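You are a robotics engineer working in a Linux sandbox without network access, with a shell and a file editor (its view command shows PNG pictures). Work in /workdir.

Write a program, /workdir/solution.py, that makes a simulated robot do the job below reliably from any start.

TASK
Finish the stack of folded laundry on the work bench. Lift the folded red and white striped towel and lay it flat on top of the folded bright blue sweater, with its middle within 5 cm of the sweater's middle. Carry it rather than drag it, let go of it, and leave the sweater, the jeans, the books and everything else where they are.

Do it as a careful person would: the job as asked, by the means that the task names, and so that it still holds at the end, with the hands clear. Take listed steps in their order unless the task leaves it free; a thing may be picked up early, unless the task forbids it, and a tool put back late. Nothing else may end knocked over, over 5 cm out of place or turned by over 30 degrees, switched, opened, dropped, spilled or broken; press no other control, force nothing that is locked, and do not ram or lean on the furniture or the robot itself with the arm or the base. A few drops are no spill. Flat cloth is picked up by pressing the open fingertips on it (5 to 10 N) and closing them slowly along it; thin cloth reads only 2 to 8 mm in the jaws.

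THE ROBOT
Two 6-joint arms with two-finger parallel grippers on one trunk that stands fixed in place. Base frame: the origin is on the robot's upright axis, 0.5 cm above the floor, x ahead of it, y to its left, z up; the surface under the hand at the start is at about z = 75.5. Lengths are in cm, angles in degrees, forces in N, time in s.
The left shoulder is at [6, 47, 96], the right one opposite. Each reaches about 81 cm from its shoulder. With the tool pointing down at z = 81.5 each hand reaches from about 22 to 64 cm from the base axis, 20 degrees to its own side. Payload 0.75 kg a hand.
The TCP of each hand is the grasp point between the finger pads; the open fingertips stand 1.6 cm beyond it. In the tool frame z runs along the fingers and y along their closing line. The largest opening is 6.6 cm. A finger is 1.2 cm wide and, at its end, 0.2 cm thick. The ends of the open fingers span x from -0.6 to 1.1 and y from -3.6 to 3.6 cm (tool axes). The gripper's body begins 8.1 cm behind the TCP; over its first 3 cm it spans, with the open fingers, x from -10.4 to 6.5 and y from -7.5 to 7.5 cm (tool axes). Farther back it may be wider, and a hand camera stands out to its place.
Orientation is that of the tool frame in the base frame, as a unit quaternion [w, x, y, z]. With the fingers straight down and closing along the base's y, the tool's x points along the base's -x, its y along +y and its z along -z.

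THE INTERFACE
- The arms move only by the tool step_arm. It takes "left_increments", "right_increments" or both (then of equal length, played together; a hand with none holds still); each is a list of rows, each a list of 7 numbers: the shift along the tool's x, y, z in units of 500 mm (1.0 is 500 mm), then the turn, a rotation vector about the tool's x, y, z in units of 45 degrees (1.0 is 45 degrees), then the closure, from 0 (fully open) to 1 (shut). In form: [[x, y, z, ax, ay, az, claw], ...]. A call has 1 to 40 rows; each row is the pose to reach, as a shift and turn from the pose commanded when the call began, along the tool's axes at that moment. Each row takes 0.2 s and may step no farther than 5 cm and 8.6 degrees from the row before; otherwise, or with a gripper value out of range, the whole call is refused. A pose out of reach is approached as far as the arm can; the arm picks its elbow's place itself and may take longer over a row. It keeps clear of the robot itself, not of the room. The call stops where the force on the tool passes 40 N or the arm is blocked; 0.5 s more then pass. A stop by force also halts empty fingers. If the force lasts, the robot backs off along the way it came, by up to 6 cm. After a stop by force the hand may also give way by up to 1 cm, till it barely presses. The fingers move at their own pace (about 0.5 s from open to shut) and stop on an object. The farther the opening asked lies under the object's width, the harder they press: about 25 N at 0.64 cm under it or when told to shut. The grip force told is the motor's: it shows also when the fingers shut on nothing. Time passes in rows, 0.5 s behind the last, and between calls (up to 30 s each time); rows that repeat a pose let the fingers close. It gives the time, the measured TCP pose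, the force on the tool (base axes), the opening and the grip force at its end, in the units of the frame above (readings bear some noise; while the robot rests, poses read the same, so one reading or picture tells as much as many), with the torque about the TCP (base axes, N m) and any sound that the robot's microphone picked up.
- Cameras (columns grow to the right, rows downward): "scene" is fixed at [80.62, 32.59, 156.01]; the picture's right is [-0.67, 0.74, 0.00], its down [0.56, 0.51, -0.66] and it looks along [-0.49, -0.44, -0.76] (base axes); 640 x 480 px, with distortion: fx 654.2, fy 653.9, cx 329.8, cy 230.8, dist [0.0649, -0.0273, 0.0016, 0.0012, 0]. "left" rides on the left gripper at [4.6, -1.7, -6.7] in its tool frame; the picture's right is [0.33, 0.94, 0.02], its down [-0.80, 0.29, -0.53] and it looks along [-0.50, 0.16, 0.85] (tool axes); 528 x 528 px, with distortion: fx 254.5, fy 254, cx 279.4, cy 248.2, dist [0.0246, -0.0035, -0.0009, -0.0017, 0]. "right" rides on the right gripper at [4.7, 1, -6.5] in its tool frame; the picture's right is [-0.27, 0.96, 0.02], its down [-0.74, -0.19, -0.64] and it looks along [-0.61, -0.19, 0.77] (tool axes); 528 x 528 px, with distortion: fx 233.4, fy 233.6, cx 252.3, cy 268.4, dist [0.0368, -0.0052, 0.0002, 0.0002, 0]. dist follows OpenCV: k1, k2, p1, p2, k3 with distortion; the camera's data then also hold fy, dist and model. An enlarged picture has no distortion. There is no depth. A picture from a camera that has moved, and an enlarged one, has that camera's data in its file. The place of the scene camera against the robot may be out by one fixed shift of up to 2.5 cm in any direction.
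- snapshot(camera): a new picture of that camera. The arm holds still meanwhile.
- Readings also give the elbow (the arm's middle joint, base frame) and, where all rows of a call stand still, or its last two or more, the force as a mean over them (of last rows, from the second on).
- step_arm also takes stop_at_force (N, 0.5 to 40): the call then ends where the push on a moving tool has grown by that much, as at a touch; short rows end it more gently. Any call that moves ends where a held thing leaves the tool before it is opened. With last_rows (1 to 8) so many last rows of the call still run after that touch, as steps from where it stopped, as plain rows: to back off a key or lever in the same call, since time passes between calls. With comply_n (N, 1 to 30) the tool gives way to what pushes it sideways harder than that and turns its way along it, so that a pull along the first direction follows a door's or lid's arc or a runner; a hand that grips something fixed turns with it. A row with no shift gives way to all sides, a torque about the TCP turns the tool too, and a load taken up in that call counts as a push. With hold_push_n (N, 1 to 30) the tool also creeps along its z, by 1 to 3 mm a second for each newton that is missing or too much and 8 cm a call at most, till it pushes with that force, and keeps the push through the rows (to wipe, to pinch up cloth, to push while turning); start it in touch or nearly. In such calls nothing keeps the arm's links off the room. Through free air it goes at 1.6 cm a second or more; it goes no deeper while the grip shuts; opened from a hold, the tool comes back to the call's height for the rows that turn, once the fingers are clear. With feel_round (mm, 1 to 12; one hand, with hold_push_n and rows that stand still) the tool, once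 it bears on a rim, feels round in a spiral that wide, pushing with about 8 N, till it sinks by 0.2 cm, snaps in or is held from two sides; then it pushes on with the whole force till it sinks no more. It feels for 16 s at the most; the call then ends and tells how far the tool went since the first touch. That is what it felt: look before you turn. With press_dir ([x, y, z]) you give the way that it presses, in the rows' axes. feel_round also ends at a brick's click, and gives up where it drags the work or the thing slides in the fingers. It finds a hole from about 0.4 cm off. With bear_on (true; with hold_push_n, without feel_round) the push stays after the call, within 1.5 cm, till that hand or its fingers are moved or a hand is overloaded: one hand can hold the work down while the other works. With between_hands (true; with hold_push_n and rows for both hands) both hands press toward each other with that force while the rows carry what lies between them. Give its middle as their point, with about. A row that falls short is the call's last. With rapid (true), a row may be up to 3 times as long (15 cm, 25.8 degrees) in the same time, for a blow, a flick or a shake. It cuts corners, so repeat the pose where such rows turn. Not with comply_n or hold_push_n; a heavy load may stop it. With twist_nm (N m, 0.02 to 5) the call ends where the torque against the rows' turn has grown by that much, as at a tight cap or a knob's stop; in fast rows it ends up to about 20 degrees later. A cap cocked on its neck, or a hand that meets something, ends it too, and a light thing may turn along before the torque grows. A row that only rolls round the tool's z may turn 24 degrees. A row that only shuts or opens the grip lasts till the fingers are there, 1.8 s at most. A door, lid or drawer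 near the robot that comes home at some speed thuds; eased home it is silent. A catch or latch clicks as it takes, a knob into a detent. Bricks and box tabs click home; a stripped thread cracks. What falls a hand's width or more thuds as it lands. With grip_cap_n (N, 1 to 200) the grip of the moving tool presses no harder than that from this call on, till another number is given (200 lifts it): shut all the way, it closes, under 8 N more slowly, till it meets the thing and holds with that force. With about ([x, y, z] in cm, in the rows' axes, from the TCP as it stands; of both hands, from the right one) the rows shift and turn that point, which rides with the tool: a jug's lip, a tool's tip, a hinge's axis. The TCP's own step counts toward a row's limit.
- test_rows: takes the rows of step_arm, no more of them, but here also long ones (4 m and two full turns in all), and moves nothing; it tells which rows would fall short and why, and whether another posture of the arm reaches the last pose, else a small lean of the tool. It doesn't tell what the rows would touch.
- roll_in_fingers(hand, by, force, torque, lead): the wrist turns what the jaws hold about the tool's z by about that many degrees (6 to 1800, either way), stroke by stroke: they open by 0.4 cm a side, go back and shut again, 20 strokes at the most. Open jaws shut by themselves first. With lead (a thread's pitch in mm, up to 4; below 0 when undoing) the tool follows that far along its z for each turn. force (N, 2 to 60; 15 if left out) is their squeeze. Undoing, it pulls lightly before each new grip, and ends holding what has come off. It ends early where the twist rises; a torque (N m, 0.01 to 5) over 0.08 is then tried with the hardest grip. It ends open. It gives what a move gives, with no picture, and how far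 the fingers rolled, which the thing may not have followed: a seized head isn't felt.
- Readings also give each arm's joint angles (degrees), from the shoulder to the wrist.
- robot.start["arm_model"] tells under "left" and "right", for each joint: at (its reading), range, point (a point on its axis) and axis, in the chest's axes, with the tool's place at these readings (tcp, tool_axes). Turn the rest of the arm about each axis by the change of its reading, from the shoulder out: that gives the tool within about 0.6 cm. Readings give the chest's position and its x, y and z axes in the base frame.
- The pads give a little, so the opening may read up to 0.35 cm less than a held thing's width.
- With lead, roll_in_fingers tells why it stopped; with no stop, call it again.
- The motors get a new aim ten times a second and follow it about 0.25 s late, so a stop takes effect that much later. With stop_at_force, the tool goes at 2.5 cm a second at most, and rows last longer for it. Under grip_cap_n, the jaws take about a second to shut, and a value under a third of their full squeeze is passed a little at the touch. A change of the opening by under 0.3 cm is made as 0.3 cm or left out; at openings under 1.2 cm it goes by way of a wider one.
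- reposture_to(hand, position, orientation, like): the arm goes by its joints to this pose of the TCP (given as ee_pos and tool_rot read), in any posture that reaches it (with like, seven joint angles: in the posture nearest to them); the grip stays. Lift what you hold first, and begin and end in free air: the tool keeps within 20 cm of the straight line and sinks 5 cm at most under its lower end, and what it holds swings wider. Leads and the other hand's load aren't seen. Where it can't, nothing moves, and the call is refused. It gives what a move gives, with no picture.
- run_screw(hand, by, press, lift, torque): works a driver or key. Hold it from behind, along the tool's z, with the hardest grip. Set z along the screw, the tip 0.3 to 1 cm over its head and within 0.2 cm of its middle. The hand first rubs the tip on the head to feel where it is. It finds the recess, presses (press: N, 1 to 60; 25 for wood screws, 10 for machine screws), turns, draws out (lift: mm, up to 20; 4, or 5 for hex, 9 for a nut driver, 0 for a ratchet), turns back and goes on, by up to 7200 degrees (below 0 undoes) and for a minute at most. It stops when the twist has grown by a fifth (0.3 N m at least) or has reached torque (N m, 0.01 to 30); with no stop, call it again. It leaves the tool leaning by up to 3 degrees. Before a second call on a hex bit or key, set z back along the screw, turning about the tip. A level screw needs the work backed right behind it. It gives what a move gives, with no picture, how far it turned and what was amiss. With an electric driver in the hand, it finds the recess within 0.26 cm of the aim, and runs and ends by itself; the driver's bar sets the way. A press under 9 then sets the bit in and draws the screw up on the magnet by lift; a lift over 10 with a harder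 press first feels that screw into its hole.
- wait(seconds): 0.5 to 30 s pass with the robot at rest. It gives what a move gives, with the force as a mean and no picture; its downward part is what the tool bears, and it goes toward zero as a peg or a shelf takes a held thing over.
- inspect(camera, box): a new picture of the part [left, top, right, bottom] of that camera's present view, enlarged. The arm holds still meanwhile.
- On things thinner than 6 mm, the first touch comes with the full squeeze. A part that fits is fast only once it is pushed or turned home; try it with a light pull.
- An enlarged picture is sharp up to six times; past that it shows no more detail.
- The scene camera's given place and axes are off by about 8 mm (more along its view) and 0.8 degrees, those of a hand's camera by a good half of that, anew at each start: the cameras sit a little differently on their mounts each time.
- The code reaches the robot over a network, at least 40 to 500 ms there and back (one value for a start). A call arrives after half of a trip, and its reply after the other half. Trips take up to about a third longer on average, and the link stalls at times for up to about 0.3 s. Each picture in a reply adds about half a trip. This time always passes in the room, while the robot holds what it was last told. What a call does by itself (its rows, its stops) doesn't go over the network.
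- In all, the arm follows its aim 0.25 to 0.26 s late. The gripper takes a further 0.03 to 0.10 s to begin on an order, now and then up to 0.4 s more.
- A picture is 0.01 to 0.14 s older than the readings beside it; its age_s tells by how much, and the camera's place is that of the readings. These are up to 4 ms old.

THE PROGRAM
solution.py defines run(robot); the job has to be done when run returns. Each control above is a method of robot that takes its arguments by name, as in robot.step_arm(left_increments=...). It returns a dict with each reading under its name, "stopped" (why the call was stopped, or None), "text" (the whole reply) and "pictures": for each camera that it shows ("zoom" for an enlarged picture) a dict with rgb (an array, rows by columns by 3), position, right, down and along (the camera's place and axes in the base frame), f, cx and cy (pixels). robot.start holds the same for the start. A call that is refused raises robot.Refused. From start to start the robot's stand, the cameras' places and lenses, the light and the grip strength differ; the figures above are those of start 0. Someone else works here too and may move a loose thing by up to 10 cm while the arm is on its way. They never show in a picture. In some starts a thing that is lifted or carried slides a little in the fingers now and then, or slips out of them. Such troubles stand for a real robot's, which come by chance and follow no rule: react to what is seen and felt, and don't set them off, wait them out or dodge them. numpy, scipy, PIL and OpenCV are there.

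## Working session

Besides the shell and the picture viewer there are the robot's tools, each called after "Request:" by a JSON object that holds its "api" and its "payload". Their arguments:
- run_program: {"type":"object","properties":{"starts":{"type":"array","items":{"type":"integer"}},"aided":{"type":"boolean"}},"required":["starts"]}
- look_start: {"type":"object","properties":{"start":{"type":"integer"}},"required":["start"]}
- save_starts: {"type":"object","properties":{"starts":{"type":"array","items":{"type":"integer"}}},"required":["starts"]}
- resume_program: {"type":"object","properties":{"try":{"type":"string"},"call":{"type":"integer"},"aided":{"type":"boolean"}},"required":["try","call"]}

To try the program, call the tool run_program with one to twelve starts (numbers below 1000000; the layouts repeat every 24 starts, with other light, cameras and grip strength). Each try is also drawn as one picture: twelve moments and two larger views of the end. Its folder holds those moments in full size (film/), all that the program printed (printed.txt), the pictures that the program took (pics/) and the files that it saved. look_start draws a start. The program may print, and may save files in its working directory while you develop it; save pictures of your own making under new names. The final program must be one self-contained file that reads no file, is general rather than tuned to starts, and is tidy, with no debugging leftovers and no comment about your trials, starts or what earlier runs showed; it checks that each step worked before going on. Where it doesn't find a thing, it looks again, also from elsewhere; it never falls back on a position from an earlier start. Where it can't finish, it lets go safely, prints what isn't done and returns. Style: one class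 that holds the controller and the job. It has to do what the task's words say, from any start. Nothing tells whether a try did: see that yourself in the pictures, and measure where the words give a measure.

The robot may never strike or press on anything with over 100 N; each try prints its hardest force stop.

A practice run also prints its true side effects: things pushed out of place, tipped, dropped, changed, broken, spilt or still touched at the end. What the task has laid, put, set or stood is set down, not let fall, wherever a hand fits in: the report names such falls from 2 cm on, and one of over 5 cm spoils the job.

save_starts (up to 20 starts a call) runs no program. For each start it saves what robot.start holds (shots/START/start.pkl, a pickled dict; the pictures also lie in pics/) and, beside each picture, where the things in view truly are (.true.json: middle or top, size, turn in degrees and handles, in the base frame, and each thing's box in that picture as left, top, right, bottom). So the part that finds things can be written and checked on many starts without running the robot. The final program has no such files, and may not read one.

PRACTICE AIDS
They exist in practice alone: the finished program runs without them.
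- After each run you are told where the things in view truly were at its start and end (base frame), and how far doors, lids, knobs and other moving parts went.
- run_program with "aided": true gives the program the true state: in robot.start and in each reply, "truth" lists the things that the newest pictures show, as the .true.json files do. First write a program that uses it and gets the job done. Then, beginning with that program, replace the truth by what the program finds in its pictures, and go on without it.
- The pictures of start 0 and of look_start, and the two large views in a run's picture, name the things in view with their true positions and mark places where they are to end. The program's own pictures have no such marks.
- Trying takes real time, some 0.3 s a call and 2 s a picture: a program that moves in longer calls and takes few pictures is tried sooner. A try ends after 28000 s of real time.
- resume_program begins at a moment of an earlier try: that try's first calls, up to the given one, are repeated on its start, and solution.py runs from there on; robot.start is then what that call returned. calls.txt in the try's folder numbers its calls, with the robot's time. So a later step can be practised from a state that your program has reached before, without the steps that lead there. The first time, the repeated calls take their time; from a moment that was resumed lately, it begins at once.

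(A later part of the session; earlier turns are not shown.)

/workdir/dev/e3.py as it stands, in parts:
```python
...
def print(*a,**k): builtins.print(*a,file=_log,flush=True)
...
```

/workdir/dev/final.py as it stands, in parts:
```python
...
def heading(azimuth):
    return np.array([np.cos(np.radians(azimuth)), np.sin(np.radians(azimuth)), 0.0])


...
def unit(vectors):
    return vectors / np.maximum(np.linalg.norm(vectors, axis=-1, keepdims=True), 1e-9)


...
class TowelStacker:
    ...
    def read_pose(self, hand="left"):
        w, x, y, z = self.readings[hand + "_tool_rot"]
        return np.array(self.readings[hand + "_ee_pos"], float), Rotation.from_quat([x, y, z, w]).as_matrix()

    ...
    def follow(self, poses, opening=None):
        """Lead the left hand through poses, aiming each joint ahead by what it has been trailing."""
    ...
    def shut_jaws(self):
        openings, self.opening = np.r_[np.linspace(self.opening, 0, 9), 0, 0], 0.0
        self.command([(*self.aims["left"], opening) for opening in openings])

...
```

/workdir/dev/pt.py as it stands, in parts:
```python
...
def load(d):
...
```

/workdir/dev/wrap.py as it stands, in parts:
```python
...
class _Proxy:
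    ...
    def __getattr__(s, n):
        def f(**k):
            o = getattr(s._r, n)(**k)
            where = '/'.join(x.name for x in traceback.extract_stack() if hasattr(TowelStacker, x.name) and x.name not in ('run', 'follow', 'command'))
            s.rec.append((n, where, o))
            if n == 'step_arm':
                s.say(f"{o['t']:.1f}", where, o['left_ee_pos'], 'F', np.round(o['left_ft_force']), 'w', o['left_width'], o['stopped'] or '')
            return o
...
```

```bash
    top = towel[TOP] - USUAL_TOP["towel"] + USUAL_TOP["books"]
    piles = [np.r_[towel[:2], top, yaw, USUAL_SIZE["books"]] for yaw in np.radians(np.arange(0, 180, 3))]
    scores = np.tile(-(shifts ** 2).sum(1) / 2, (len(piles), 1))
    for view in views:
        maps = np.array([cv2.GaussianBlur(morph(edges, cv2.MORPH_DILATE, 2), (0, 0), 2)
                         for edges in view.cues["books"]])
        for pile, row in zip(piles, scores):
            places, _, normals = trace(view, "books", pile)
            pixels = project(*camera_of(view), box_points(pile, places) + shifts[:, None])
            row += (edge_strength(maps, pixels, normals) - 0.2).sum(1)
    guesses = []
    for i, j in zip(*np.unravel_index(np.argsort(-scores, axis=None), scores.shape)):
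        guess = piles[i] + np.r_[shifts[j], np.zeros(4)]
        changes = (guess - other for other in guesses)
        if all(np.linalg.norm(change[:2]) + 9 * abs(np.sin(change[YAW])) > 1.6 for change in changes):
            guesses.append(guess)
        if len(guesses) == count:
            break
    return guesses


# ---------------------------------------------------------------- planning

def plan_grip(boxes, azimuths, offsets):
    """Where the lower fingertip gets well under the towel, clear of the books and in an easy posture.

    `offsets` are distances of the line of approach from the towel's middle.
    """
    towel, books, grips = boxes["towel"], boxes["books"], []
    for azimuth, pitch in product(azimuths, (22, 15)):
        forward, side, tool = heading(azimuth), heading(azimuth + 90), tool_axes(azimuth, pitch)
        origins = np.r_[towel[:2], books[TOP] - 0.6] + offsets[:, None] * side
        entries, exits = zip(*(crossing(towel, origins + s * side, forward) for s in (-0.7, 0, 0.7)))
        stops = [crossing(books, origins + s * side, forward)[0] - 0.15 for s in (-0.55, 0.55)]
        wrists = origins - tool @ LOWER_TIP - WRIST_TO_TCP * tool[:, 2] - SHOULDERS["left"]
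        ahead = wrists @ forward
        stretch = np.sqrt(np.maximum(WRIST_REACH ** 2 + ahead ** 2 - (wrists ** 2).sum(1), 0)) - ahead
        entry = np.max(entries, 0)
        depths = np.min([entry + 1.5, entries[1] + 1.9, stretch, *stops, *exits], 0) - entry
        merits = np.log(np.maximum(depths + 0.4, 1e-3)) - (offsets / 7) ** 2
        i = np.argmax(merits)
        if depths[i] > -0.2:
            tip = origins[i] + (entry[i] + depths[i]) * forward - depths[i] * np.tan(np.radians(pitch)) * UP
            _, _, elbow, twist, bend, _ = joints_for(tip - tool @ LOWER_TIP, tool)
            awkward = np.array([55 - elbow, 25 - bend, bend - 105, twist, 22 - pitch]) / (40, 30, 3, 10, 25)
            grips.append(SimpleNamespace(tip=tip, azimuth=azimuth, pitch=pitch, offset=offsets[i],
                                         merit=merits[i] - np.maximum(awkward, 0).sum()))
    if not grips:
        raise RuntimeError("no overhanging edge of the towel is within reach")
    return max(grips, key=lambda grip: grip.merit)


def plan_look(target, azimuth, pitch, distance):
    """The comfortable hand pose nearest to the wished one from which its camera sees `target`."""
    changes = np.array(list(product(range(-60, 61, 10), range(-30, 16, 5), range(0, 25, 3))))
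    for swing, tilt, back in sorted(changes, key=lambda change: np.linalg.norm(change / (20, 10, 6))):
        tool = tool_axes(azimuth + swing, pitch + tilt)
        position = target - tool @ (CAMERA_PLACE + (distance + back) * CLEAR_SIGHT)
        _, lean, elbow, _, bend, _ = joints_for(position, tool)
        if pitch + tilt >= 20 and lean < 60 and 50 < elbow < 135 and 15 < bend < 115:
            return position, tool
    raise RuntimeError("the hand cannot get to a place to look from")


# ---------------------------------------------------------------- the job

class TowelStacker:
    """Controls the arms and does the job. A step that goes wrong raises RuntimeError."""

    def __init__(self, robot):
        self.robot = robot
        self.readings = robot.start
        self.aims = {hand: self.read_pose(hand) for hand in SHOULDERS}
        self.opening = FULL_OPENING
        self.trails = np.array(USUAL_TRAILS)
        self.camera_shift, self.shift_score = np.zeros(3), 0.5
        self.random = np.random.default_rng(0)
        self.boxes = {}
        self.views = []  # of towel and books, by the hand's camera
        self.overview = self.scene = None  # of the sweater at one moment, by the hand's and the fixed camera
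        self.grip = None
        self.towel_offset = np.inf  # from the sweater's middle

    # Moving

    def read_pose(self, hand="left"):
        w, x, y, z = self.readings[hand + "_tool_rot"]
        return np.array(self.readings[hand + "_ee_pos"], float), Rotation.from_quat([x, y, z, w]).as_matrix()

    def command(self, waypoints, hand="left"):
        """Send waypoints (position, tool axes, opening) as they are, and come to rest at the last."""
        waypoints = waypoints + waypoints[-1:]
        for first in range(0, len(waypoints), 40):
            part = waypoints[first:first + 40]
            origin, axes = self.aims[hand]
            rows = [np.r_[(position - origin) @ axes / 50,
                          Rotation.from_matrix(axes.T @ tool).as_rotvec(degrees=True) / 45,
                          np.clip(1 - opening / FULL_OPENING, 0, 1)].tolist()
                    for position, tool, opening in part]
            self.readings = self.robot.step_arm(**{hand + "_increments": rows})
            if self.readings["stopped"]:
                self.aims[hand] = self.read_pose(hand)
                raise RuntimeError(f"the {hand} arm stopped: {self.readings['stopped']}")
            self.aims[hand] = part[-1][:2]

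    def follow(self, poses, opening=None):
        """Lead the left hand through poses, aiming each joint ahead by what it has been trailing."""
        path = np.array([joints_for(*pose) for pose in [self.read_pose(), *poses]])
        lead = joints_for(*self.aims["left"]) - path[0]
        lead[3:] = 0
        aims, ways = [self.aims["left"]], {}
        for joints, change in zip(path[1:], np.diff(path, axis=0)):
            for joint in np.flatnonzero(abs(change[:3]) > 0.03):
                ways[joint] = int(change[joint] > 0)
                lead[joint] = self.trails[joint, ways[joint]]
            aims += straight_line(aims[-1], pose_at(joints + lead), 4.5, 8)
        openings = np.linspace(self.opening, self.opening if opening is None else opening, len(aims))
        openings = OPENING_STEP * np.round(openings / OPENING_STEP)
        self.opening = openings[-1]
        self.command([(*aim, width) for aim, width in zip(aims[1:], openings[1:])])
        trail = joints_for(*aims[-1]) - joints_for(*self.read_pose())
        for joint, way in ways.items():
            self.trails[joint, way] = np.clip(trail[joint], *TRAIL_LIMITS[joint])

    def swing(self, position, tool):
        """Move the left arm evenly in its joints, never lower than the lower end of the way."""
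        start, end = joints_for(*self.read_pose()), joints_for(position, tool)
        for count in range(3, 200):
            poses = [pose_at(joints) for joints in np.linspace(start, end, count)]
            if all(len(straight_line(a, b, 3, 7)) == 1 for a, b in zip(poses, poses[1:])):
                break
        floor = [-np.inf, -np.inf, min(poses[0][0][2], position[2])]
        self.follow([(np.maximum(place, floor), axes) for place, axes in poses[1:]])

    def reach(self, position, tool, step=1.0, opening=None, tolerance=0.3):
        """Move the left hand along a straight line, `step` cm a row, till the readings show it there."""
        for _ in range(5):
            self.follow(straight_line(self.read_pose(), (position, tool), step, 3), opening)
            miss = np.linalg.norm(position - self.read_pose()[0])
            if miss < tolerance:
                break
        if miss > tolerance + 1:
            raise RuntimeError("the hand does not get where it should")

    def reading_for(self, tip, azimuth, pitch, opening=FULL_OPENING):
        """What the left hand has to read for its lower fingertip to be truly at `tip`."""
        true_tool = tool = tool_axes(azimuth, pitch)
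        true_position = position = tip - tool @ (LOWER_TIP * [1, opening / FULL_OPENING, 1])
        for _ in range(2):
            error, _ = expected_error(self.views, hand_pose(position, tool))
            position, tool = true_position - error[:3], turn(-error[3:]) @ true_tool
        return position, tool

    def shut_jaws(self):
        openings, self.opening = np.r_[np.linspace(self.opening, 0, 9), 0, 0], 0.0
        self.command([(*self.aims["left"], opening) for opening in openings])

    def clear_right_hand(self):
        """Draw the right hand in toward its shoulder if it hangs near the towel."""
        position, tool = self.aims["right"]
        outward = (position - SHOULDERS["right"]) * [1, 1, 0]
        if np.linalg.norm((position - self.boxes["towel"][:3])[:2]) < 40 and np.linalg.norm(outward) > 26:
            poses = straight_line((position, tool), (position - outward + 24 * unit(outward), tool), 2.5, 3)
            self.command([(*pose, FULL_OPENING) for pose in poses], "right")

    def back_off(self):
        """Open the jaws and, if the hand is down among the things, draw it back and up."""
        position, tool = self.read_pose()
        self.follow([(position, tool)] * 5, FULL_OPENING)
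        if self.views and position[2] < self.boxes["towel"][TOP] + 6:
            position = position - 4 * unit(tool[:, 2] * [1, 1, 0])
            self.reach(position + 0.5 * UP, tool, step=2, tolerance=2)
            self.reach(position + 9 * UP, tool, step=1.5, tolerance=2)

    # Looking

    def take_view(self, camera):
        view = make_view(self.robot.snapshot(camera=camera)["pictures"][camera])
        if camera == "left":
            vars(view).update(vars(hand_pose(*self.read_pose())))
            looks_down = view.tool[2, 2] < -0.9
            if looks_down:
                shift, score = find_camera_shift(view)
                if score > self.shift_score:
                    self.camera_shift, self.shift_score = shift, score
            view.eye = view.eye + view.tool @ self.camera_shift
            hide_fingers(view)
        return view

    def toward_towel(self):
        return azimuth_of(self.boxes["towel"] - self.boxes["sweater"])

    def over_sweater(self, level=USUAL_TOP["sweater"]):
        """The point at the sweater's middle that lies `level` above the bench."""
        bench = self.boxes["books"][TOP] - self.boxes["books"][HEIGHT]
        return np.r_[self.boxes["sweater"][:2], bench + level]

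    def find_roughly(self):
        """Find towel and sweater afresh, if need be with the hand raised and swung to other places."""
        self.views, self.boxes, self.grip = [], {}, None
        for swing in (None, -60, -25, 10, 45):
            if swing is not None:
                self.swing(*pose_at([swing, 5, 65, 0, 85, -90]))
            for camera in ("scene", "left"):
                view = self.take_view(camera)
                for name in {"towel", "sweater"} - set(self.boxes):
                    found = find_cloth(view, name, WORKSPACE_MIDDLE + USUAL_TOP[name] * UP, 80, scale=4)
                    if found:
                        self.boxes[name] = found.box
            if len(self.boxes) == 2:
                self.boxes["books"] = np.r_[self.boxes["towel"][:4], USUAL_SIZE["books"]]
                return
        raise RuntimeError("the towel or the sweater is nowhere to be seen")

    def look_at(self, name, azimuth, pitch, distance):
        """Get a view that has the towel or the sweater in its middle, and note where that cloth lies."""
        for _ in range(3):
            target = self.boxes[name][:3]
            self.swing(*plan_look(target, azimuth, pitch, distance))
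            view = self.take_view("left")
            found = find_cloth(view, name, target, 40)
            if found:
                self.boxes[name], view.cues[name] = found.box, found.mask
            if not found or found.share < 0.5:
                azimuth, pitch, distance = azimuth + 10, pitch + 5, distance + 5
            elif np.linalg.norm(found.box[:3] - target) < 0.3 * found.box[LENGTH] + 1.5:
                return view
        raise RuntimeError(f"the hand's camera does not find the {name}")

    def survey(self):
        """Look at the sweater from above, and measure towel and books from two sides."""
        azimuth = self.toward_towel()
        self.overview = self.look_at("sweater", azimuth + 25, pitch=75, distance=42)
        self.scene = self.take_view("scene")
        for aside, pitch, distance in ((40, 45, 30), (0, 27, 27)):
            self.views.append(self.look_at("towel", azimuth + aside, pitch, distance))
            fit(self.views, self.boxes, ["towel"], spans=(3, 2, 1, 0.5))
        for view in self.views:
            view.cues["books"] = edge_maps(view)
        for _ in range(2):
            errors = [view.error for view in self.views]
            seeds = [({**self.boxes, "books": books}, errors)
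                     for books in guess_books(self.views, self.boxes["towel"])]
            matched = best_fit(self.views, self.boxes, seeds, spans=(0.4, 0.3, 0.2, 0.1, 0))
        self.check_match(matched)

    def look_closely(self):
        """Refine the fit, and with it the hand's aim, by a picture from where the hand is."""
        view = self.take_view("left")
        view.error, doubt = expected_error(self.views, view)
        found = find_cloth(view, "towel", self.boxes["towel"][:3], 30)
        if not found:
            raise RuntimeError("the towel is no longer where it was")
        view.cues["towel"] = found.mask
        view.cues["books"] = edge_maps(view)
        errors = [earlier.error for earlier in self.views]
        guesses = [view.error, *self.random.multivariate_normal(view.error, doubt, 5)]
        self.views.append(view)
        seeds = [(dict(self.boxes), errors + [guess]) for guess in guesses]
        self.check_match(best_fit(self.views, self.boxes, seeds, spans=(0.5, 0.3, 0.2, 0.1, 0)))

    def check_match(self, matched):
        """Make sure that the newest view bears the fit out."""
        towel, books = (matched[len(self.views) - 1, name] for name in FITTED)
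        if towel.sum() < 5 + 0.25 * len(towel) or books.sum() < 5 + 0.45 * len(books):
            raise RuntimeError("towel and books do not lie as measured")

    def measure_sweater(self):
        """Read the sweater's outline from the overview, with its pose error and the bench's height known."""
        self.overview.error, _ = expected_error(self.views, self.overview)
        found = find_cloth(self.overview, "sweater", self.over_sweater(SWEATER_OUTLINE_LEVEL), 40)
        if not found:
            raise RuntimeError("the sweater does not show from above")
        self.boxes["sweater"] = found.box

    def towel_is_on_sweater(self):
        """Look from above, and measure how far the towel's middle lies from the sweater's."""
        self.swing(self.overview.pivot, self.overview.tool)
        self.overview = self.take_view("left")
        self.measure_sweater()
        middle = self.over_sweater() + self.boxes["towel"][HEIGHT] * UP
        found = find_cloth(self.overview, "towel", middle, 50)
        self.towel_offset = np.linalg.norm(found.box[:3] - middle) if found else np.inf
        return self.towel_offset < self.boxes["sweater"][LENGTH] / 2

    # The steps

    def holds_towel(self):
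        return self.opening == 0 and self.readings["left_width"] > 0.2

    def check_held(self):
        if not self.holds_towel():
            raise RuntimeError("the towel is not in the jaws")

    def grip_towel(self):
        """Slide the lower finger under the overhanging edge and shut the jaws."""
        def pose(back, rise=0):
            tip = grip.tip - back * heading(grip.azimuth) + rise * UP
            return self.reading_for(tip, grip.azimuth, grip.pitch)

        offsets = np.arange(-7, 7.1, 0.25)
        grip = plan_grip(self.boxes, self.toward_towel() + np.arange(-20, 101, 5), offsets)
        self.swing(*pose(back=10, rise=5))
        self.look_closely()
        grip = plan_grip(self.boxes, [grip.azimuth], offsets)
        self.reach(*pose(back=6), tolerance=1)
        self.reach(*pose(back=3.5), step=0.5)
        self.look_closely()
        self.measure_sweater()
        grip = plan_grip(self.boxes, [grip.azimuth], np.array([grip.offset]))
        self.reach(*pose(back=0.5), step=0.5, tolerance=0.5)
        self.reach(*pose(back=0), step=0.2, tolerance=0.25)
        self.reach(*pose(back=0, rise=self.boxes["books"][TOP] - grip.tip[2]), step=0.4, tolerance=1)
        self.grip = grip
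        self.shut_jaws()
        self.check_held()

    def carry_towel(self, place, azimuth):
        """Lift the towel clear of books and sweater, and bring its middle over `place`.

        Returns where the lower fingertip then is.
        """
        def pose(tip, facing):
            return self.reading_for(np.r_[tip[:2], height], facing, pitch=9, opening=HOLDING_OPENING)

        grip = self.grip
        height = max(self.boxes["books"][TOP] + 4.5, self.over_sweater()[2] + 7.5)
        shut_tip = grip.tip - tool_axes(grip.azimuth, grip.pitch)[:, 1] * (FULL_OPENING - HOLDING_OPENING) / 2
        to_middle = self.boxes["towel"][:3] - shut_tip + GRIP_SHOVE * heading(grip.azimuth)
        goal = place - turn(np.radians(azimuth - grip.azimuth) * UP) @ to_middle
        here, tool = self.read_pose()
        lifted, levelled = pose(here, azimuth_of(tool[:, 2]))
        self.reach(np.r_[here[:2], lifted[2]], levelled, step=0.7, tolerance=0.7)
        self.check_held()
        self.reach(*pose(goal, azimuth), step=1.5, tolerance=0.7)
        self.check_held()
        return goal

    def lay_towel(self, place, azimuth):
        """Set the far edge down, lower the near edge on the lower finger and whisk that finger out."""
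        def pose(back, height, pitch, opening=FULL_OPENING):
            spot = np.r_[tip[:2], place[2] + height] - back * heading(azimuth)
            return self.reading_for(spot, azimuth, pitch, opening)

        tip = self.carry_towel(place, azimuth)
        self.reach(*pose(back=0, height=3.0, pitch=14, opening=HOLDING_OPENING), tolerance=0.5)
        lowering = ((0, 2.8, 24, 3.0), (0.2, 1.9, 40, 4.8), (0.7, 1.4, 58, FULL_OPENING))
        for back, height, pitch, opening in lowering:
            self.reach(*pose(back, height, pitch, opening), opening=opening, tolerance=0.7)
        for pitch in (70, 77, 82):
            self.reach(*pose(back=1.3, height=1.3, pitch=pitch), step=0.5, tolerance=1)
            self.reach(*pose(back=4.3, height=1.6, pitch=pitch), step=4.5, tolerance=1.5)
            if fingertip_is_clear(self.take_view("left")):
                self.reach(*pose(back=4.5, height=8, pitch=pitch), step=1.5, tolerance=2)
                return
        raise RuntimeError("the lower finger does not show clear of the towel")

    def lay_on_sweater(self):
        """Carry the towel over the sweater, follow the sweater if it has been moved, and lay it down."""
        toward = self.toward_towel()
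        across = toward + (np.degrees(self.boxes["sweater"][YAW]) - toward) % 180 - 90
        place = self.over_sweater()
        self.carry_towel(place, across)
        place[:2] += sweater_shift(self.scene, self.take_view("scene"), place)
        self.lay_towel(place, across)

    def put_back(self):
        self.lay_towel(self.boxes["books"][:3], self.grip.azimuth)

    def stack_towel(self):
        """Do whatever is left of the job."""
        if not self.holds_towel():
            if self.grip and self.towel_is_on_sweater():
                return
            self.find_roughly()
            self.clear_right_hand()
            self.survey()
            self.grip_towel()
        self.lay_on_sweater()
        if not self.towel_is_on_sweater():
            raise RuntimeError("the towel does not show on the sweater")

    def attempt(self, step):
        """Run a step; returns whether it went through."""
        try:
            step()
        except (RuntimeError, self.robot.Refused) as trouble:
            print(f"Setback: {trouble}.")
            return False
        return True

    def run(self):
        for _ in range(ATTEMPTS):
            if self.attempt(self.stack_towel):
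                break
            if not self.holds_towel():
                self.attempt(self.back_off)
        if self.holds_towel() and not self.attempt(self.put_back):
            self.attempt(self.back_off)
        if np.isinf(self.towel_offset):
            print("Not done: the towel has not been seen lying on the sweater.")
        else:
            verdict = "Done" if self.towel_offset <= TOLERANCE else "Not done"
            print(f"{verdict}: the towel lies {self.towel_offset:.1f} cm from the sweater's middle.")


def run(robot):
    TowelStacker(robot).run()
E
awk 'length>110{print FILENAME": "FNR": "length}' dev/final.py; wc -l dev/final.py; python -m pyflakes dev/final.py 2>&1 | head
cat >> dev/wrap.py <<'E'
E
python - <<'E'
s=open('/workdir/dev/wrap.py').read()
s=s.replace("    global fingertip_is_clear\n","    global fingertip_is_clear, sweater_shift\n    _s = sweater_shift\n    def sweater_shift(*a): r = _s(*a); p.say('SHIFT', r); return r\n")
s=s.replace("(p.say('CARRY', job.boxes['sweater']), p.extra('carry'))","p.say('CARRY', job.boxes['sweater'])")
open('/workdir/dev/wrap.py','w').write(s)
E
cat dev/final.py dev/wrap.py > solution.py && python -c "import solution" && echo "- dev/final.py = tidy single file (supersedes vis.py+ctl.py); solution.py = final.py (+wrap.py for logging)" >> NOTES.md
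```

```text
884 dev/final.py
python3.13: No module named pyflakes
```

Request:
{"api": "run_program", "payload": {"starts": [1036]}}

```text
start 1036: the program ran to its end; ended at 54 s after 34 calls; force stops 0; side effects: none; picture: runs/025_start1036/film.png
truly, at the start (base frame, cm): folded tea towel middle [44.3, -12.3, 89.1], turned -96.0 degrees; folded sweater middle [42.8, 15.8, 82.3], turned -90.0 degrees; spray trigger middle [48.1, -89.1, 106.8], turned to -0.0 degrees (shut 0.0, open 20.0); spray head middle [48.1, -92.9, 99.7], turned -104.0 degrees; crease spray bottle middle [47.9, -93.4, 97.1], turned -104.0 degrees; spray head middle [48.7, -99.5, 99.7], turned -110.0 degrees; spray trigger middle [50.5, -98.2, 106.5], turned to -0.0 degrees (shut 0.0, open 20.0); folded jeans middle [42.8, 11.8, 77.9], turned -90.0 degrees; bandage roll middle [42.6, -99.3, 90.4], turned -88.0 degrees; sanitiser spray bottle middle [47.9, -100.3, 97.0], turned -110.0 degrees; radio cassette player middle [59.8, -78.6, 99.3], turned -90.0 degrees; anti-static spray can middle [51.3, -104.5, 91.3], turned -69.0 degrees; eject key middle [53.0, -70.6, 90.8], slid to -0.0 (shut 0.0, open 0.8); book middle [42.9, -12.3, 86.8], turned 9.0 degrees; cassette tray middle [59.8, -74.8, 92.4], slid to 0.03 (shut 0.0, open 8.6); book middle [42.9, -12.3, 83.8], turned 9.0 degrees
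truly, at the end (base frame, cm): folded tea towel middle [42.0, 15.2, 86.0], turned -112.0 degrees; folded sweater middle [42.8, 15.8, 82.3], turned -90.0 degrees; spray trigger middle [48.1, -89.1, 106.8], turned to -0.0 degrees (shut 0.0, open 20.0); spray head middle [48.1, -92.9, 99.7], turned -104.0 degrees; crease spray bottle middle [47.9, -93.4, 97.1], turned -104.0 degrees; spray head middle [48.7, -99.5, 99.7], turned -110.0 degrees; spray trigger middle [50.5, -98.2, 106.5], turned to -0.0 degrees (shut 0.0, open 20.0); bandage roll middle [42.6, -99.3, 90.4], turned -88.0 degrees; sanitiser spray bottle middle [47.9, -100.3, 97.0], turned -110.0 degrees; radio cassette player middle [59.8, -78.6, 99.3], turned -90.0 degrees; anti-static spray can middle [51.3, -104.5, 91.3], turned -69.0 degrees; eject key middle [53.0, -70.6, 90.8], slid to -0.0 (shut 0.0, open 0.8); cassette tray middle [59.8, -74.8, 92.4], slid to 0.03 (shut 0.0, open 8.6); book middle [64.6, -89.9, 97.1], turned -90.0 degrees; book middle [64.6, -92.0, 97.0], turned -90.0 degrees; book middle [64.6, -94.3, 96.7], turned -90.0 degrees
truly, parts that move: spray trigger turns from 0 (shut) to 20 (open) degrees: -0 at the start, -0 to -0 on the way, -0 at the end; spray trigger turns from 0 (shut) to 20 (open) degrees: -0 at the start, -0 to -0 on the way, -0 at the end; eject key slides from 0 (shut) to 8 (open) mm: -0 at the start, -0 to -0 on the way, -0 at the end; cassette tray slides from 0 (shut) to 86 (open) mm: 0.3 at the start, 0.3 to 0.3 on the way, 0.3 at the end; radio rewind key slides from 0 (shut) to 2 (open) mm: -0 at the start, -0 to -0 on the way, -0 at the end; radio volume dial turns from 0 (shut) to 270 (open) degrees: 0 at the start, 0 to 0 on the way, 0 at the end
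Done: the towel lies 1.2 cm from the sweater's middle.
```

```bash
cd /workdir && cat > dev/fault.py <<'E'


_run = run
def run(robot):
    import pickle as pk
    key = tuple(np.round(robot.start['left_ee_pos'], 0))
    mode = MODES.get(key, 'none'); print('FAULT', mode)
    T = TowelStacker; n = [0]; G = globals()
    def patch(name, g):
        f = getattr(T, name); setattr(T, name, lambda s, *a, **k: g(f, s, *a, **k))
    def count(): n[0] += 1; return n[0]
    def inside(name): return any(x.name == name for x in traceback.extract_stack())
    if mode == 'match':
        def g(f, s, m):
            if count() == 3: raise RuntimeError('injected mismatch')
            f(s, m)
        patch('check_match', g)
    if mode == 'miss':
        pg = plan_grip
        def g(b, az, off):
            r = pg(b, az, off)
            if len(off) == 1 and count() == 1: r.tip = r.tip - 4 * heading(r.azimuth)
            return r
        G['plan_grip'] = g
    if mode in ('lift', 'mid', 'late'):
        def g(f, s, position, tool, **k):
            if inside('carry_towel') and count() == (1 if mode == 'lift' else 2):
                share = dict(lift=0.7, mid=0.45, late=0.72)[mode]
                f(s, s.read_pose()[0] * (1 - share) + share * position, tool, **k)
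                p, t = s.read_pose()
                s.follow([(p, t)] * 3, 2.4); f(s, p - 4 * unit(t[:, 2] * [1, 1, 0]), t, step=4.5, tolerance=2); s.shut_jaws()
            else: f(s, position, tool, **k)
        patch('reach', g)
    if mode == 'stuck':
        def g(*a): raise RuntimeError('injected')
        G['sweater_shift'] = g
    if mode == 'blind':
        def g(f, s, camera):
            v = f(s, camera)
            if camera == 'scene' or count() <= 2: v.colours[:] = 4
            return v
        patch('take_view', g)
    _run(robot)
E
python - <<'E'
import pickle,numpy as np
M={1:'match',2:'miss',3:'lift',4:'mid',5:'late',6:'stuck',9:'blind'}
K={tuple(float(x) for x in np.round(pickle.load(open(f'/workdir/shots/{k}/start.pkl','rb'))['left_ee_pos'],0)):v for k,v in M.items()}
open('/workdir/dev/modes.py','w').write(f"\nMODES={K!r}\n")
E
cat dev/final.py dev/wrap.py dev/fault.py dev/modes.py > solution.py && python -c "import solution"
```

```text
(no output)
```

Request:
{"api": "run_program", "payload": {"starts": [1], "aided": true}}

```text
start 1: the program ran to its end; ended at 90 s after 64 calls; force stops 0; side effects: none; picture: runs/026_start1/film.png
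truly, at the start (base frame, cm): folded tea towel middle [49.6, -8.6, 88.1], turned 47.0 degrees; folded sweater middle [49.6, 18.5, 81.3], turned -88.0 degrees; folded jeans middle [49.8, 14.5, 76.9], turned -88.0 degrees; bandage roll middle [54.2, -96.5, 89.4], turned -86.0 degrees; crease spray bottle middle [59.2, -90.4, 96.1], turned -102.0 degrees; book middle [50.7, -8.5, 85.8], turned -178.0 degrees; book middle [50.7, -8.5, 82.8], turned 2.0 degrees; eject key middle [63.4, -67.4, 89.8], slid to -0.0 (shut 0.0, open 0.8); sanitiser spray bottle middle [59.6, -97.3, 96.0], turned -108.0 degrees; book middle [50.7, -8.5, 79.8], turned -178.0 degrees; book middle [50.7, -8.5, 76.8], turned 2.0 degrees; recipe card middle [36.2, -42.1, 75.4], turned -73.0 degrees; radio cassette player middle [70.5, -75.1, 98.3], turned -88.0 degrees; anti-static spray can middle [63.1, -101.4, 90.3], turned -67.0 degrees
truly, at the end (base frame, cm): folded tea towel middle [49.7, 18.1, 85.0], turned 23.0 degrees; folded sweater middle [49.6, 18.5, 81.3], turned -88.0 degrees; bandage roll middle [54.2, -96.5, 89.4], turned -86.0 degrees; crease spray bottle middle [59.2, -90.4, 96.1], turned -102.0 degrees; eject key middle [63.4, -67.4, 89.8], slid to -0.0 (shut 0.0, open 0.8); sanitiser spray bottle middle [59.6, -97.3, 96.0], turned -108.0 degrees; folded jeans middle [49.8, 14.5, 76.9], turned -88.0 degrees; recipe card middle [36.2, -42.1, 75.4], turned -73.0 degrees; radio cassette player middle [70.5, -75.1, 98.3], turned -88.0 degrees; book middle [50.7, -8.6, 85.8], turned -177.0 degrees; anti-static spray can middle [63.1, -101.4, 90.3], turned -67.0 degrees
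truly, parts that move: eject key slides from 0 (shut) to 8 (open) mm: -0 at the start, -0 to -0 on the way, -0 at the end; radio rewind key slides from 0 (shut) to 2 (open) mm: -0 at the start, -0 to -0 on the way, -0 at the end; radio volume dial turns from 0 (shut) to 270 (open) degrees: 0 at the start, 0 to 0 on the way, 0 at the end; radio play key slides from 0 (shut) to 2 (open) mm: -0 at the start, -0 to -0 on the way, -0 at the end; cassette tray slides from 0 (shut) to 86 (open) mm: 0.3 at the start, 0.3 to 0.3 on the way, 0.3 at the end; disc player play key slides from 0 (shut) to 2 (open) mm: -0 at the start, -0 to -0 on the way, -0 at the end
FAULT match
Setback: injected mismatch.
Done: the towel lies 0.5 cm from the sweater's middle.
```

Request:
{"api": "run_program", "payload": {"starts": [2,3,4,5,6,9], "aided": true}}

```text
start 2: the program ran to its end; ended at 93 s after 70 calls; force stops 0; side effects: none; picture: runs/027_start2/film.png
truly, at the start (base frame, cm): folded tea towel middle [50.9, -7.0, 88.2], turned -89.0 degrees; folded sweater middle [50.5, 21.1, 81.3], turned -89.0 degrees; fabric mist bottle middle [51.2, -72.3, 118.5], turned -99.0 degrees; folded jeans middle [50.6, 17.1, 76.9], turned -89.0 degrees; spray trigger middle [57.6, -83.7, 105.9], turned to -0.0 degrees (shut 0.0, open 20.0); spray head middle [57.7, -87.5, 98.7], turned -103.0 degrees; spray head middle [51.0, -73.2, 120.8], turned -99.0 degrees; book middle [50.2, -7.2, 85.9], turned 171.0 degrees; crease spray bottle middle [57.6, -88.0, 96.2], turned -103.0 degrees; bandage roll middle [52.3, -93.9, 89.4], turned -87.0 degrees; book middle [50.2, -7.2, 82.9], turned -9.0 degrees; spray head middle [58.5, -94.1, 98.8], turned -109.0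 degrees; spray trigger middle [60.3, -92.8, 105.5], turned to -0.0 degrees (shut 0.0, open 20.0); book middle [50.2, -7.2, 79.9], turned 171.0 degrees; sanitiser spray bottle middle [57.7, -94.9, 96.0], turned -109.0 degrees; book middle [50.2, -7.2, 76.9], turned -9.0 degrees
truly, at the end (base frame, cm): folded tea towel middle [50.0, 20.9, 85.0], turned -91.0 degrees; folded sweater middle [50.5, 21.1, 81.3], turned -89.0 degrees; fabric mist bottle middle [51.2, -72.3, 118.5], turned -99.0 degrees; spray trigger middle [57.6, -83.7, 105.9], turned to -0.0 degrees (shut 0.0, open 20.0); spray head middle [57.7, -87.5, 98.7], turned -103.0 degrees; spray head middle [51.0, -73.2, 120.8], turned -99.0 degrees; crease spray bottle middle [57.6, -88.0, 96.2], turned -103.0 degrees; bandage roll middle [52.3, -93.9, 89.4], turned -87.0 degrees; spray head middle [58.5, -94.1, 98.8], turned -109.0 degrees; spray trigger middle [60.3, -92.8, 105.5], turned to -0.0 degrees (shut 0.0, open 20.0); sanitiser spray bottle middle [57.7, -94.9, 96.0], turned -109.0 degrees; radio cassette player middle [69.2, -73.0, 98.4], turned -89.0 degrees; book middle [50.1, -7.8, 85.9], turned 170.0 degrees; folded jeans middle [50.6, 17.1, 76.9], turned -89.0 degrees
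truly, parts that move: spray trigger turns from 0 (shut) to 20 (open) degrees: -0 at the start, -0 to -0 on the way, -0 at the end; spray trigger turns from 0 (shut) to 20 (open) degrees: -0 at the start, -0 to -0 on the way, -0 at the end; spray trigger turns from 0 (shut) to 20 (open) degrees: -0 at the start, -0 to -0 on the way, -0 at the end; right bench drawer slides from 0 (shut) to 320 (open) mm: 0 at the start, 0 to 0 on the way, 0 at the end; eject key slides from 0 (shut) to 8 (open) mm: -0 at the start, -0 to -0 on the way, -0 at the end; radio rewind key slides from 0 (shut) to 2 (open) mm: -0 at the start, -0 to -0 on the way, -0 at the end; left bench drawer slides from 0 (shut) to 320 (open) mm: 0 at the start, 0 to 0 on the way, 0 at the end
FAULT miss
Setback: the towel is not in the jaws.
Done: the towel lies 1.1 cm from the sweater's middle.

start 3: the program ran to its end; ended at 84 s after 51 calls; force stops 0; side effects: none; picture: runs/027_start3/film.png
truly, at the start (base frame, cm): folded tea towel middle [46.1, -8.0, 89.7], turned -78.0 degrees; folded sweater middle [45.4, 18.6, 82.9], turned -89.0 degrees; book middle [45.7, -8.4, 87.4], turned -179.0 degrees; book middle [45.7, -8.4, 84.4], turned 1.0 degrees; book middle [45.7, -8.4, 81.4], turned -179.0 degrees; book middle [45.7, -8.4, 78.4], turned 1.0 degrees; recipe card middle [27.7, -37.9, 77.1], turned -90.0 degrees; cassette middle [55.9, -26.0, 77.4], turned -70.0 degrees; folded jeans middle [45.4, 14.6, 78.5], turned -89.0 degrees; recipe card middle [42.8, -37.2, 77.1], turned -126.0 degrees; right bench drawer middle [42.7, -15.9, 65.4], slid to 0.0 (shut 0.0, open 32.0); disc player play key middle [66.4, -30.6, 81.0], slid to -0.0 (shut 0.0, open 0.2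); disc player skip key middle [66.5, -33.5, 81.0], slid to -0.0 (shut 0.0, open 0.2); disc player open catch middle [69.0, -31.1, 81.7], slid to -0.0 (shut 0.0, open 0.6)
truly, at the end (base frame, cm): folded tea towel middle [45.7, 17.7, 86.5], turned -63.0 degrees; folded sweater middle [45.4, 18.6, 82.9], turned -89.0 degrees; recipe card middle [27.7, -37.9, 77.1], turned -90.0 degrees; recipe card middle [42.8, -37.2, 77.1], turned -126.0 degrees; book middle [45.7, -8.3, 87.4], turned -179.0 degrees; book middle [45.7, -8.3, 84.4], turned 1.0 degrees; book middle [45.7, -8.4, 81.4], turned -179.0 degrees; book middle [45.7, -8.4, 78.4], turned 1.0 degrees; folded jeans middle [45.4, 14.6, 78.5], turned -89.0 degrees; cassette middle [55.9, -26.0, 77.4], turned -70.0 degrees; right bench drawer middle [42.7, -15.9, 65.4], slid to 0.0 (shut 0.0, open 32.0); cassette middle [53.1, -45.3, 77.4], turned -81.0 degrees
truly, parts that move: right bench drawer slides from 0 (shut) to 320 (open) mm: 0 at the start, 0 to 0 on the way, 0 at the end; disc player play key slides from 0 (shut) to 2 (open) mm: -0 at the start, -0 to -0 on the way, -0 at the end; disc player skip key slides from 0 (shut) to 2 (open) mm: -0 at the start, -0 to -0 on the way, -0 at the end; disc player open catch slides from 0 (shut) to 6 (open) mm: -0 at the start, -0 to -0 on the way, -0 at the end
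FAULT lift
Done: the towel lies 1.4 cm from the sweater's middle.

start 4: the program ran to its end; ended at 70 s after 50 calls; force stops 0; side effects: none; picture: runs/027_start4/film.png
truly, at the start (base frame, cm): folded tea towel middle [44.3, -12.3, 89.1], turned -96.0 degrees; folded sweater middle [42.8, 15.8, 82.3], turned -90.0 degrees; book middle [42.9, -12.3, 86.8], turned 9.0 degrees; book middle [42.9, -12.3, 83.8], turned 9.0 degrees; book middle [42.9, -12.3, 80.8], turned -171.0 degrees; folded jeans middle [42.8, 11.8, 77.9], turned -90.0 degrees; book middle [42.9, -12.3, 77.8], turned 9.0 degrees; cassette middle [50.7, -32.4, 76.8], turned -158.0 degrees; recipe card middle [28.2, -41.2, 76.4], turned -92.0 degrees; recipe card middle [38.9, -44.3, 76.4], turned -103.0 degrees; disc player play key middle [63.3, -33.7, 80.4], slid to -0.0 (shut 0.0, open 0.2); sponge middle [68.5, 16.1, 78.0]; disc player skip key middle [63.3, -36.6, 80.4], slid to -0.0 (shut 0.0, open 0.2); disc player open catch middle [65.8, -34.2, 81.0], slid to -0.0 (shut 0.0, open 0.6)
truly, at the end (base frame, cm): folded tea towel middle [42.0, 16.1, 86.0], turned -119.0 degrees; folded sweater middle [42.8, 15.8, 82.3], turned -90.0 degrees; recipe card middle [28.2, -41.2, 76.4], turned -92.0 degrees; book middle [43.0, -12.6, 86.8], turned 9.0 degrees; book middle [42.9, -12.3, 83.8], turned 9.0 degrees; book middle [42.9, -12.3, 80.8], turned -171.0 degrees; recipe card middle [38.9, -44.3, 76.4], turned -103.0 degrees; book middle [42.9, -12.3, 77.8], turned 9.0 degrees; cassette middle [50.7, -32.4, 76.8], turned -158.0 degrees; folded jeans middle [42.8, 11.8, 77.9], turned -90.0 degrees; cassette middle [49.8, -48.2, 76.8], turned -82.0 degrees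; right bench drawer middle [39.7, -18.7, 64.8], slid to 0.0 (shut 0.0, open 32.0)
truly, parts that move: disc player play key slides from 0 (shut) to 2 (open) mm: -0 at the start, -0 to -0 on the way, -0 at the end; disc player skip key slides from 0 (shut) to 2 (open) mm: -0 at the start, -0 to -0 on the way, -0 at the end; disc player open catch slides from 0 (shut) to 6 (open) mm: -0 at the start, -0 to -0 on the way, -0 at the end; right bench drawer slides from 0 (shut) to 320 (open) mm: 0 at the start, 0 to 0 on the way, 0 at the end
FAULT mid
Done: the towel lies 1.2 cm from the sweater's middle.

start 5: the program ran to its end; ended at 60 s after 32 calls; force stops 0; side effects: none; picture: runs/027_start5/film.png
truly, at the start (base frame, cm): folded tea towel middle [50.3, -1.4, 89.7], turned -97.0 degrees; folded sweater middle [48.5, 26.0, 82.8], turned -86.0 degrees; book middle [50.2, -2.9, 87.4], turned 174.0 degrees; book middle [50.2, -2.9, 84.4], turned -6.0 degrees; book middle [50.2, -2.9, 81.4], turned 174.0 degrees; book middle [50.2, -2.9, 78.4], turned -6.0 degrees; cassette middle [55.4, -23.0, 77.3], turned -53.0 degrees; recipe card middle [38.1, -35.3, 77.0], turned -93.0 degrees; right bench drawer middle [47.6, -8.7, 65.4], slid to 0.0 (shut 0.0, open 32.0); folded jeans middle [48.7, 22.0, 78.4], turned -86.0 degrees; recipe card middle [47.7, -35.5, 77.0], turned -96.0 degrees
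truly, at the end (base frame, cm): folded tea towel middle [49.0, 19.2, 86.5], turned -83.0 degrees; folded sweater middle [48.5, 26.0, 82.8], turned -86.0 degrees; recipe card middle [38.1, -35.3, 77.0], turned -93.0 degrees; recipe card middle [47.7, -35.5, 77.0], turned -96.0 degrees; book middle [50.2, -2.9, 87.4], turned 174.0 degrees; folded jeans middle [48.7, 22.0, 78.4], turned -86.0 degrees; book middle [50.2, -2.9, 84.4], turned -6.0 degrees; cassette middle [55.4, -23.0, 77.3], turned -53.0 degrees; book middle [50.2, -2.9, 81.4], turned 174.0 degrees; book middle [50.2, -2.9, 78.4], turned -6.0 degrees
truly, parts that move: right bench drawer slides from 0 (shut) to 320 (open) mm: 0 at the start, 0 to 0 on the way, 0 at the end; disc player play key slides from 0 (shut) to 2 (open) mm: -0 at the start, -0 to -0 on the way, -0 at the end; disc player open catch slides from 0 (shut) to 6 (open) mm: -0 at the start, -0 to -0 on the way, -0 at the end
FAULT late
Setback: the towel is not in the jaws.
Not done: the towel lies 6.6 cm from the sweater's middle.

start 6: the program ran to its end; ended at 82 s after 74 calls; force stops 0; side effects: none; picture: runs/027_start6/film.png
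truly, at the start (base frame, cm): folded tea towel middle [50.9, 8.1, 88.9], turned 2.0 degrees; folded sweater middle [48.5, 37.8, 82.0], turned -85.0 degrees; book middle [51.2, 9.1, 86.6], turned -167.0 degrees; book middle [51.2, 9.1, 83.6], turned 13.0 degrees; book middle [51.2, 9.1, 80.6], turned -167.0 degrees; folded jeans middle [48.9, 33.8, 77.6], turned -85.0 degrees; book middle [51.2, 9.1, 77.6], turned 13.0 degrees; recipe card middle [47.1, -15.1, 76.2], turned -91.0 degrees; recipe card middle [39.3, -23.4, 76.2], turned -42.0 degrees; cassette middle [60.6, -8.5, 76.5], turned -86.0 degrees; right bench drawer middle [48.4, 3.1, 64.6], slid to 0.0 (shut 0.0, open 32.0); cassette middle [60.9, -25.4, 76.5], turned -77.0 degrees; sponge middle [76.6, 37.8, 77.7]; disc player play key middle [73.1, -9.8, 80.1], slid to -0.0 (shut 0.0, open 0.2); disc player skip key middle [73.4, -12.7, 80.1], slid to -0.0 (shut 0.0, open 0.2)
truly, at the end (base frame, cm): folded tea towel middle [52.4, 8.4, 88.9], turned 1.0 degrees; folded sweater middle [48.5, 37.8, 82.0], turned -85.0 degrees; book middle [51.2, 9.1, 86.6], turned -167.0 degrees; book middle [51.2, 9.1, 83.6], turned 13.0 degrees; book middle [51.2, 9.1, 80.6], turned -167.0 degrees; book middle [51.2, 9.1, 77.6], turned 13.0 degrees; folded jeans middle [48.9, 33.8, 77.6], turned -85.0 degrees; recipe card middle [39.3, -23.4, 76.2], turned -42.0 degrees; right bench drawer middle [48.4, 3.1, 64.6], slid to 0.0 (shut 0.0, open 32.0); cassette middle [60.6, -8.5, 76.5], turned -86.0 degrees; recipe card middle [47.1, -15.1, 76.2], turned -91.0 degrees; ink pad middle [80.1, 25.4, 76.9], turned -69.0 degrees; disc player play key middle [73.1, -9.8, 80.1], slid to -0.0 (shut 0.0, open 0.2); sponge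 middle [76.6, 37.8, 77.7]; disc player open catch middle [75.7, -10.1, 80.8], slid to -0.0 (shut 0.0, open 0.6)
truly, parts that move: right bench drawer slides from 0 (shut) to 320 (open) mm: 0 at the start, 0 to 0 on the way, 0 at the end; disc player play key slides from 0 (shut) to 2 (open) mm: -0 at the start, -0 to -0 on the way, -0 at the end; disc player skip key slides from 0 (shut) to 2 (open) mm: -0 at the start, -0 to -0 on the way, -0 at the end; disc player open catch slides from 0 (shut) to 6 (open) mm: -0 at the start, -0 to -0 on the way, -0 at the end
FAULT stuck
Setback: injected.
Setback: injected.
Setback: injected.
Setback: injected.
Setback: injected.
Not done: the towel has not been seen lying on the sweater.

start 9: the program ran to its end; ended at 92 s after 66 calls; force stops 0; side effects: none; picture: runs/027_start9/film.png
truly, at the start (base frame, cm): folded tea towel middle [44.4, -11.5, 88.0], turned -154.0 degrees; folded sweater middle [44.4, 18.5, 81.2], turned -87.0 degrees; book middle [45.4, -10.6, 85.7], turned -164.0 degrees; book middle [45.4, -10.6, 82.7], turned 16.0 degrees; book middle [45.4, -10.6, 79.7], turned -164.0 degrees; book middle [45.4, -10.6, 76.7], turned 16.0 degrees; folded jeans middle [44.6, 14.5, 76.8], turned -87.0 degrees; recipe card middle [42.2, -36.0, 75.3], turned -130.0 degrees; cassette middle [55.3, -28.7, 75.7], turned -147.0 degrees; rubber stamp middle [63.3, -5.0, 79.1], turned -42.0 degrees; recipe card middle [30.2, -43.1, 75.3], turned -81.0 degrees; disc player play key middle [67.1, -30.1, 79.3], slid to -0.0 (shut 0.0, open 0.2)
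truly, at the end (base frame, cm): folded tea towel middle [43.9, 18.6, 84.9], turned -145.0 degrees; folded sweater middle [44.4, 18.5, 81.2], turned -87.0 degrees; recipe card middle [30.2, -43.1, 75.3], turned -81.0 degrees; book middle [45.4, -10.6, 85.7], turned -164.0 degrees; recipe card middle [42.2, -36.0, 75.3], turned -130.0 degrees; book middle [45.4, -10.6, 82.7], turned 16.0 degrees; book middle [45.4, -10.6, 79.7], turned -164.0 degrees; book middle [45.4, -10.6, 76.7], turned 16.0 degrees; folded jeans middle [44.6, 14.5, 76.8], turned -87.0 degrees; cassette middle [55.3, -28.7, 75.7], turned -147.0 degrees
truly, parts that move: disc player play key slides from 0 (shut) to 2 (open) mm: -0 at the start, -0 to -0 on the way, -0 at the end; right bench drawer slides from 0 (shut) to 320 (open) mm: 0 at the start, 0 to 0 on the way, 0 at the end; disc player open catch slides from 0 (shut) to 6 (open) mm: -0 at the start, -0 to -0 on the way, -0 at the end; disc player skip key slides from 0 (shut) to 2 (open) mm: -0 at the start, -0 to -0 on the way, -0 at the end
FAULT blind
Setback: the towel or the sweater is nowhere to be seen.
Done: the towel lies 0.7 cm from the sweater's middle.
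```

```bash
cd /workdir && for s in 3 4; do grep -A22 'grip_towel/shut_jaws' runs/027_start$s/log.txt | grep -v 'miss\|BOXES' | sed 's#attempt/stack_towel/##' | cut -c1-150; echo; done
```

```text
38.7 grip_towel/shut_jaws [47.78, -1.46, 92.76] F [ 5. -4. -7.] w 1.15 
GRIP {'tip': [47.48, -1.59, 87.59], 'azimuth': -104.31, 'pitch': 22, 'offset': 0.0, 'merit': 0.64} [-0.08 -0.22 -0.33] 0.97
TRUE grip [46.1, -9.0, 91.2] -78.0 13
41.6 lay_on_sweater/carry_towel/reach [47.84, -1.49, 93.73] F [ 2. -2.  4.] w 1.01 
43.7 lay_on_sweater/carry_towel [47.83, -1.51, 93.6] F [ 1. -1.  4.] w 2.45 
45.3 lay_on_sweater/carry_towel/reach [48.71, 2.32, 93.46] F [ 23. -12.  -8.] w 2.45 
48.8 lay_on_sweater/carry_towel/shut_jaws [48.66, 2.36, 93.43] F [ 21. -14.  -2.] w 1.04 
TRUE lay [47.0, -5.9, 91.8] -77.0 14
54.0 lay_on_sweater/carry_towel/reach [44.9, 26.98, 94.05] F [ 14.  -1. -10.] w 1.01 
TRUE lay [45.7, 18.4, 92.5] -62.0 12
CARRY [44.89 18.69 79.1   0.02 32.   26.    6.  ]
SHIFT [0. 0.]
56.7 lay_on_sweater/lay_towel/carry_towel/reach [44.76, 26.93, 93.63] F [-11.  -1.   4.] w 1.01 
TRUE lay [45.5, 18.4, 92.1] -62.0 12
58.6 lay_on_sweater/lay_towel/carry_towel/reach [44.82, 27.08, 93.9] F [ 14.  -1. -11.] w 1.01 
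TRUE lay [45.6, 18.5, 92.4] -62.0 12
CARRY [44.89 18.69 79.1   0.02 32.   26.    6.  ]
61.4 lay_on_sweater/lay_towel/reach [44.87, 27.02, 89.97] F [-8.  3.  7.] w 0.94 

33.7 grip_towel/shut_jaws [39.86, -5.77, 91.17] F [ 0. -1. -7.] w 1.27 
GRIP {'tip': [39.71, -6.23, 86.67], 'azimuth': -70.59, 'pitch': 22, 'offset': -1.75, 'merit': 0.52} [-0.15 -0.33 -0.47] 0.93
TRUE grip [44.6, -13.2, 90.1] -96.0 12
36.5 lay_on_sweater/carry_towel/reach [39.93, -5.78, 92.68] F [ 2. -2.  4.] w 1.24 
TRUE lay [44.9, -13.1, 91.0] -97.0 18
39.8 lay_on_sweater/carry_towel/reach [40.19, 7.86, 92.75] F [ 12.  -9. -11.] w 1.09 
41.7 lay_on_sweater/carry_towel [40.29, 7.94, 92.75] F [12. -7. -8.] w 2.4 
42.8 lay_on_sweater/carry_towel/reach [40.25, 11.69, 92.73] F [ 13.  -7. -10.] w 2.4 
46.1 lay_on_sweater/carry_towel/shut_jaws [40.17, 11.78, 92.74] F [ 8. -3. -3.] w 1.12 
TRUE lay [41.7, 3.1, 91.3] -120.0 15
CARRY [42.09 16.13 78.22 -0.   32.   26.    6.  ]
SHIFT [0. 0.]
48.0 lay_on_sweater/lay_towel/carry_towel/reach [40.26, 11.83, 92.54] F [-2. -0.  6.] w 1.11 
TRUE lay [41.9, 3.1, 91.1] -120.0 14
51.1 lay_on_sweater/lay_towel/carry_towel/reach [40.78, 25.03, 92.59] F [13. -3. -4.] w 1.11 
TRUE lay [42.4, 16.4, 91.2] -120.0 13
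CARRY [42.09 16.13 78.22 -0.   32.   26.    6.  ]
53.4 lay_on_sweater/lay_towel/reach [40.47, 24.68, 88.51] F [-11.   4.   9.] w 0.99 
```

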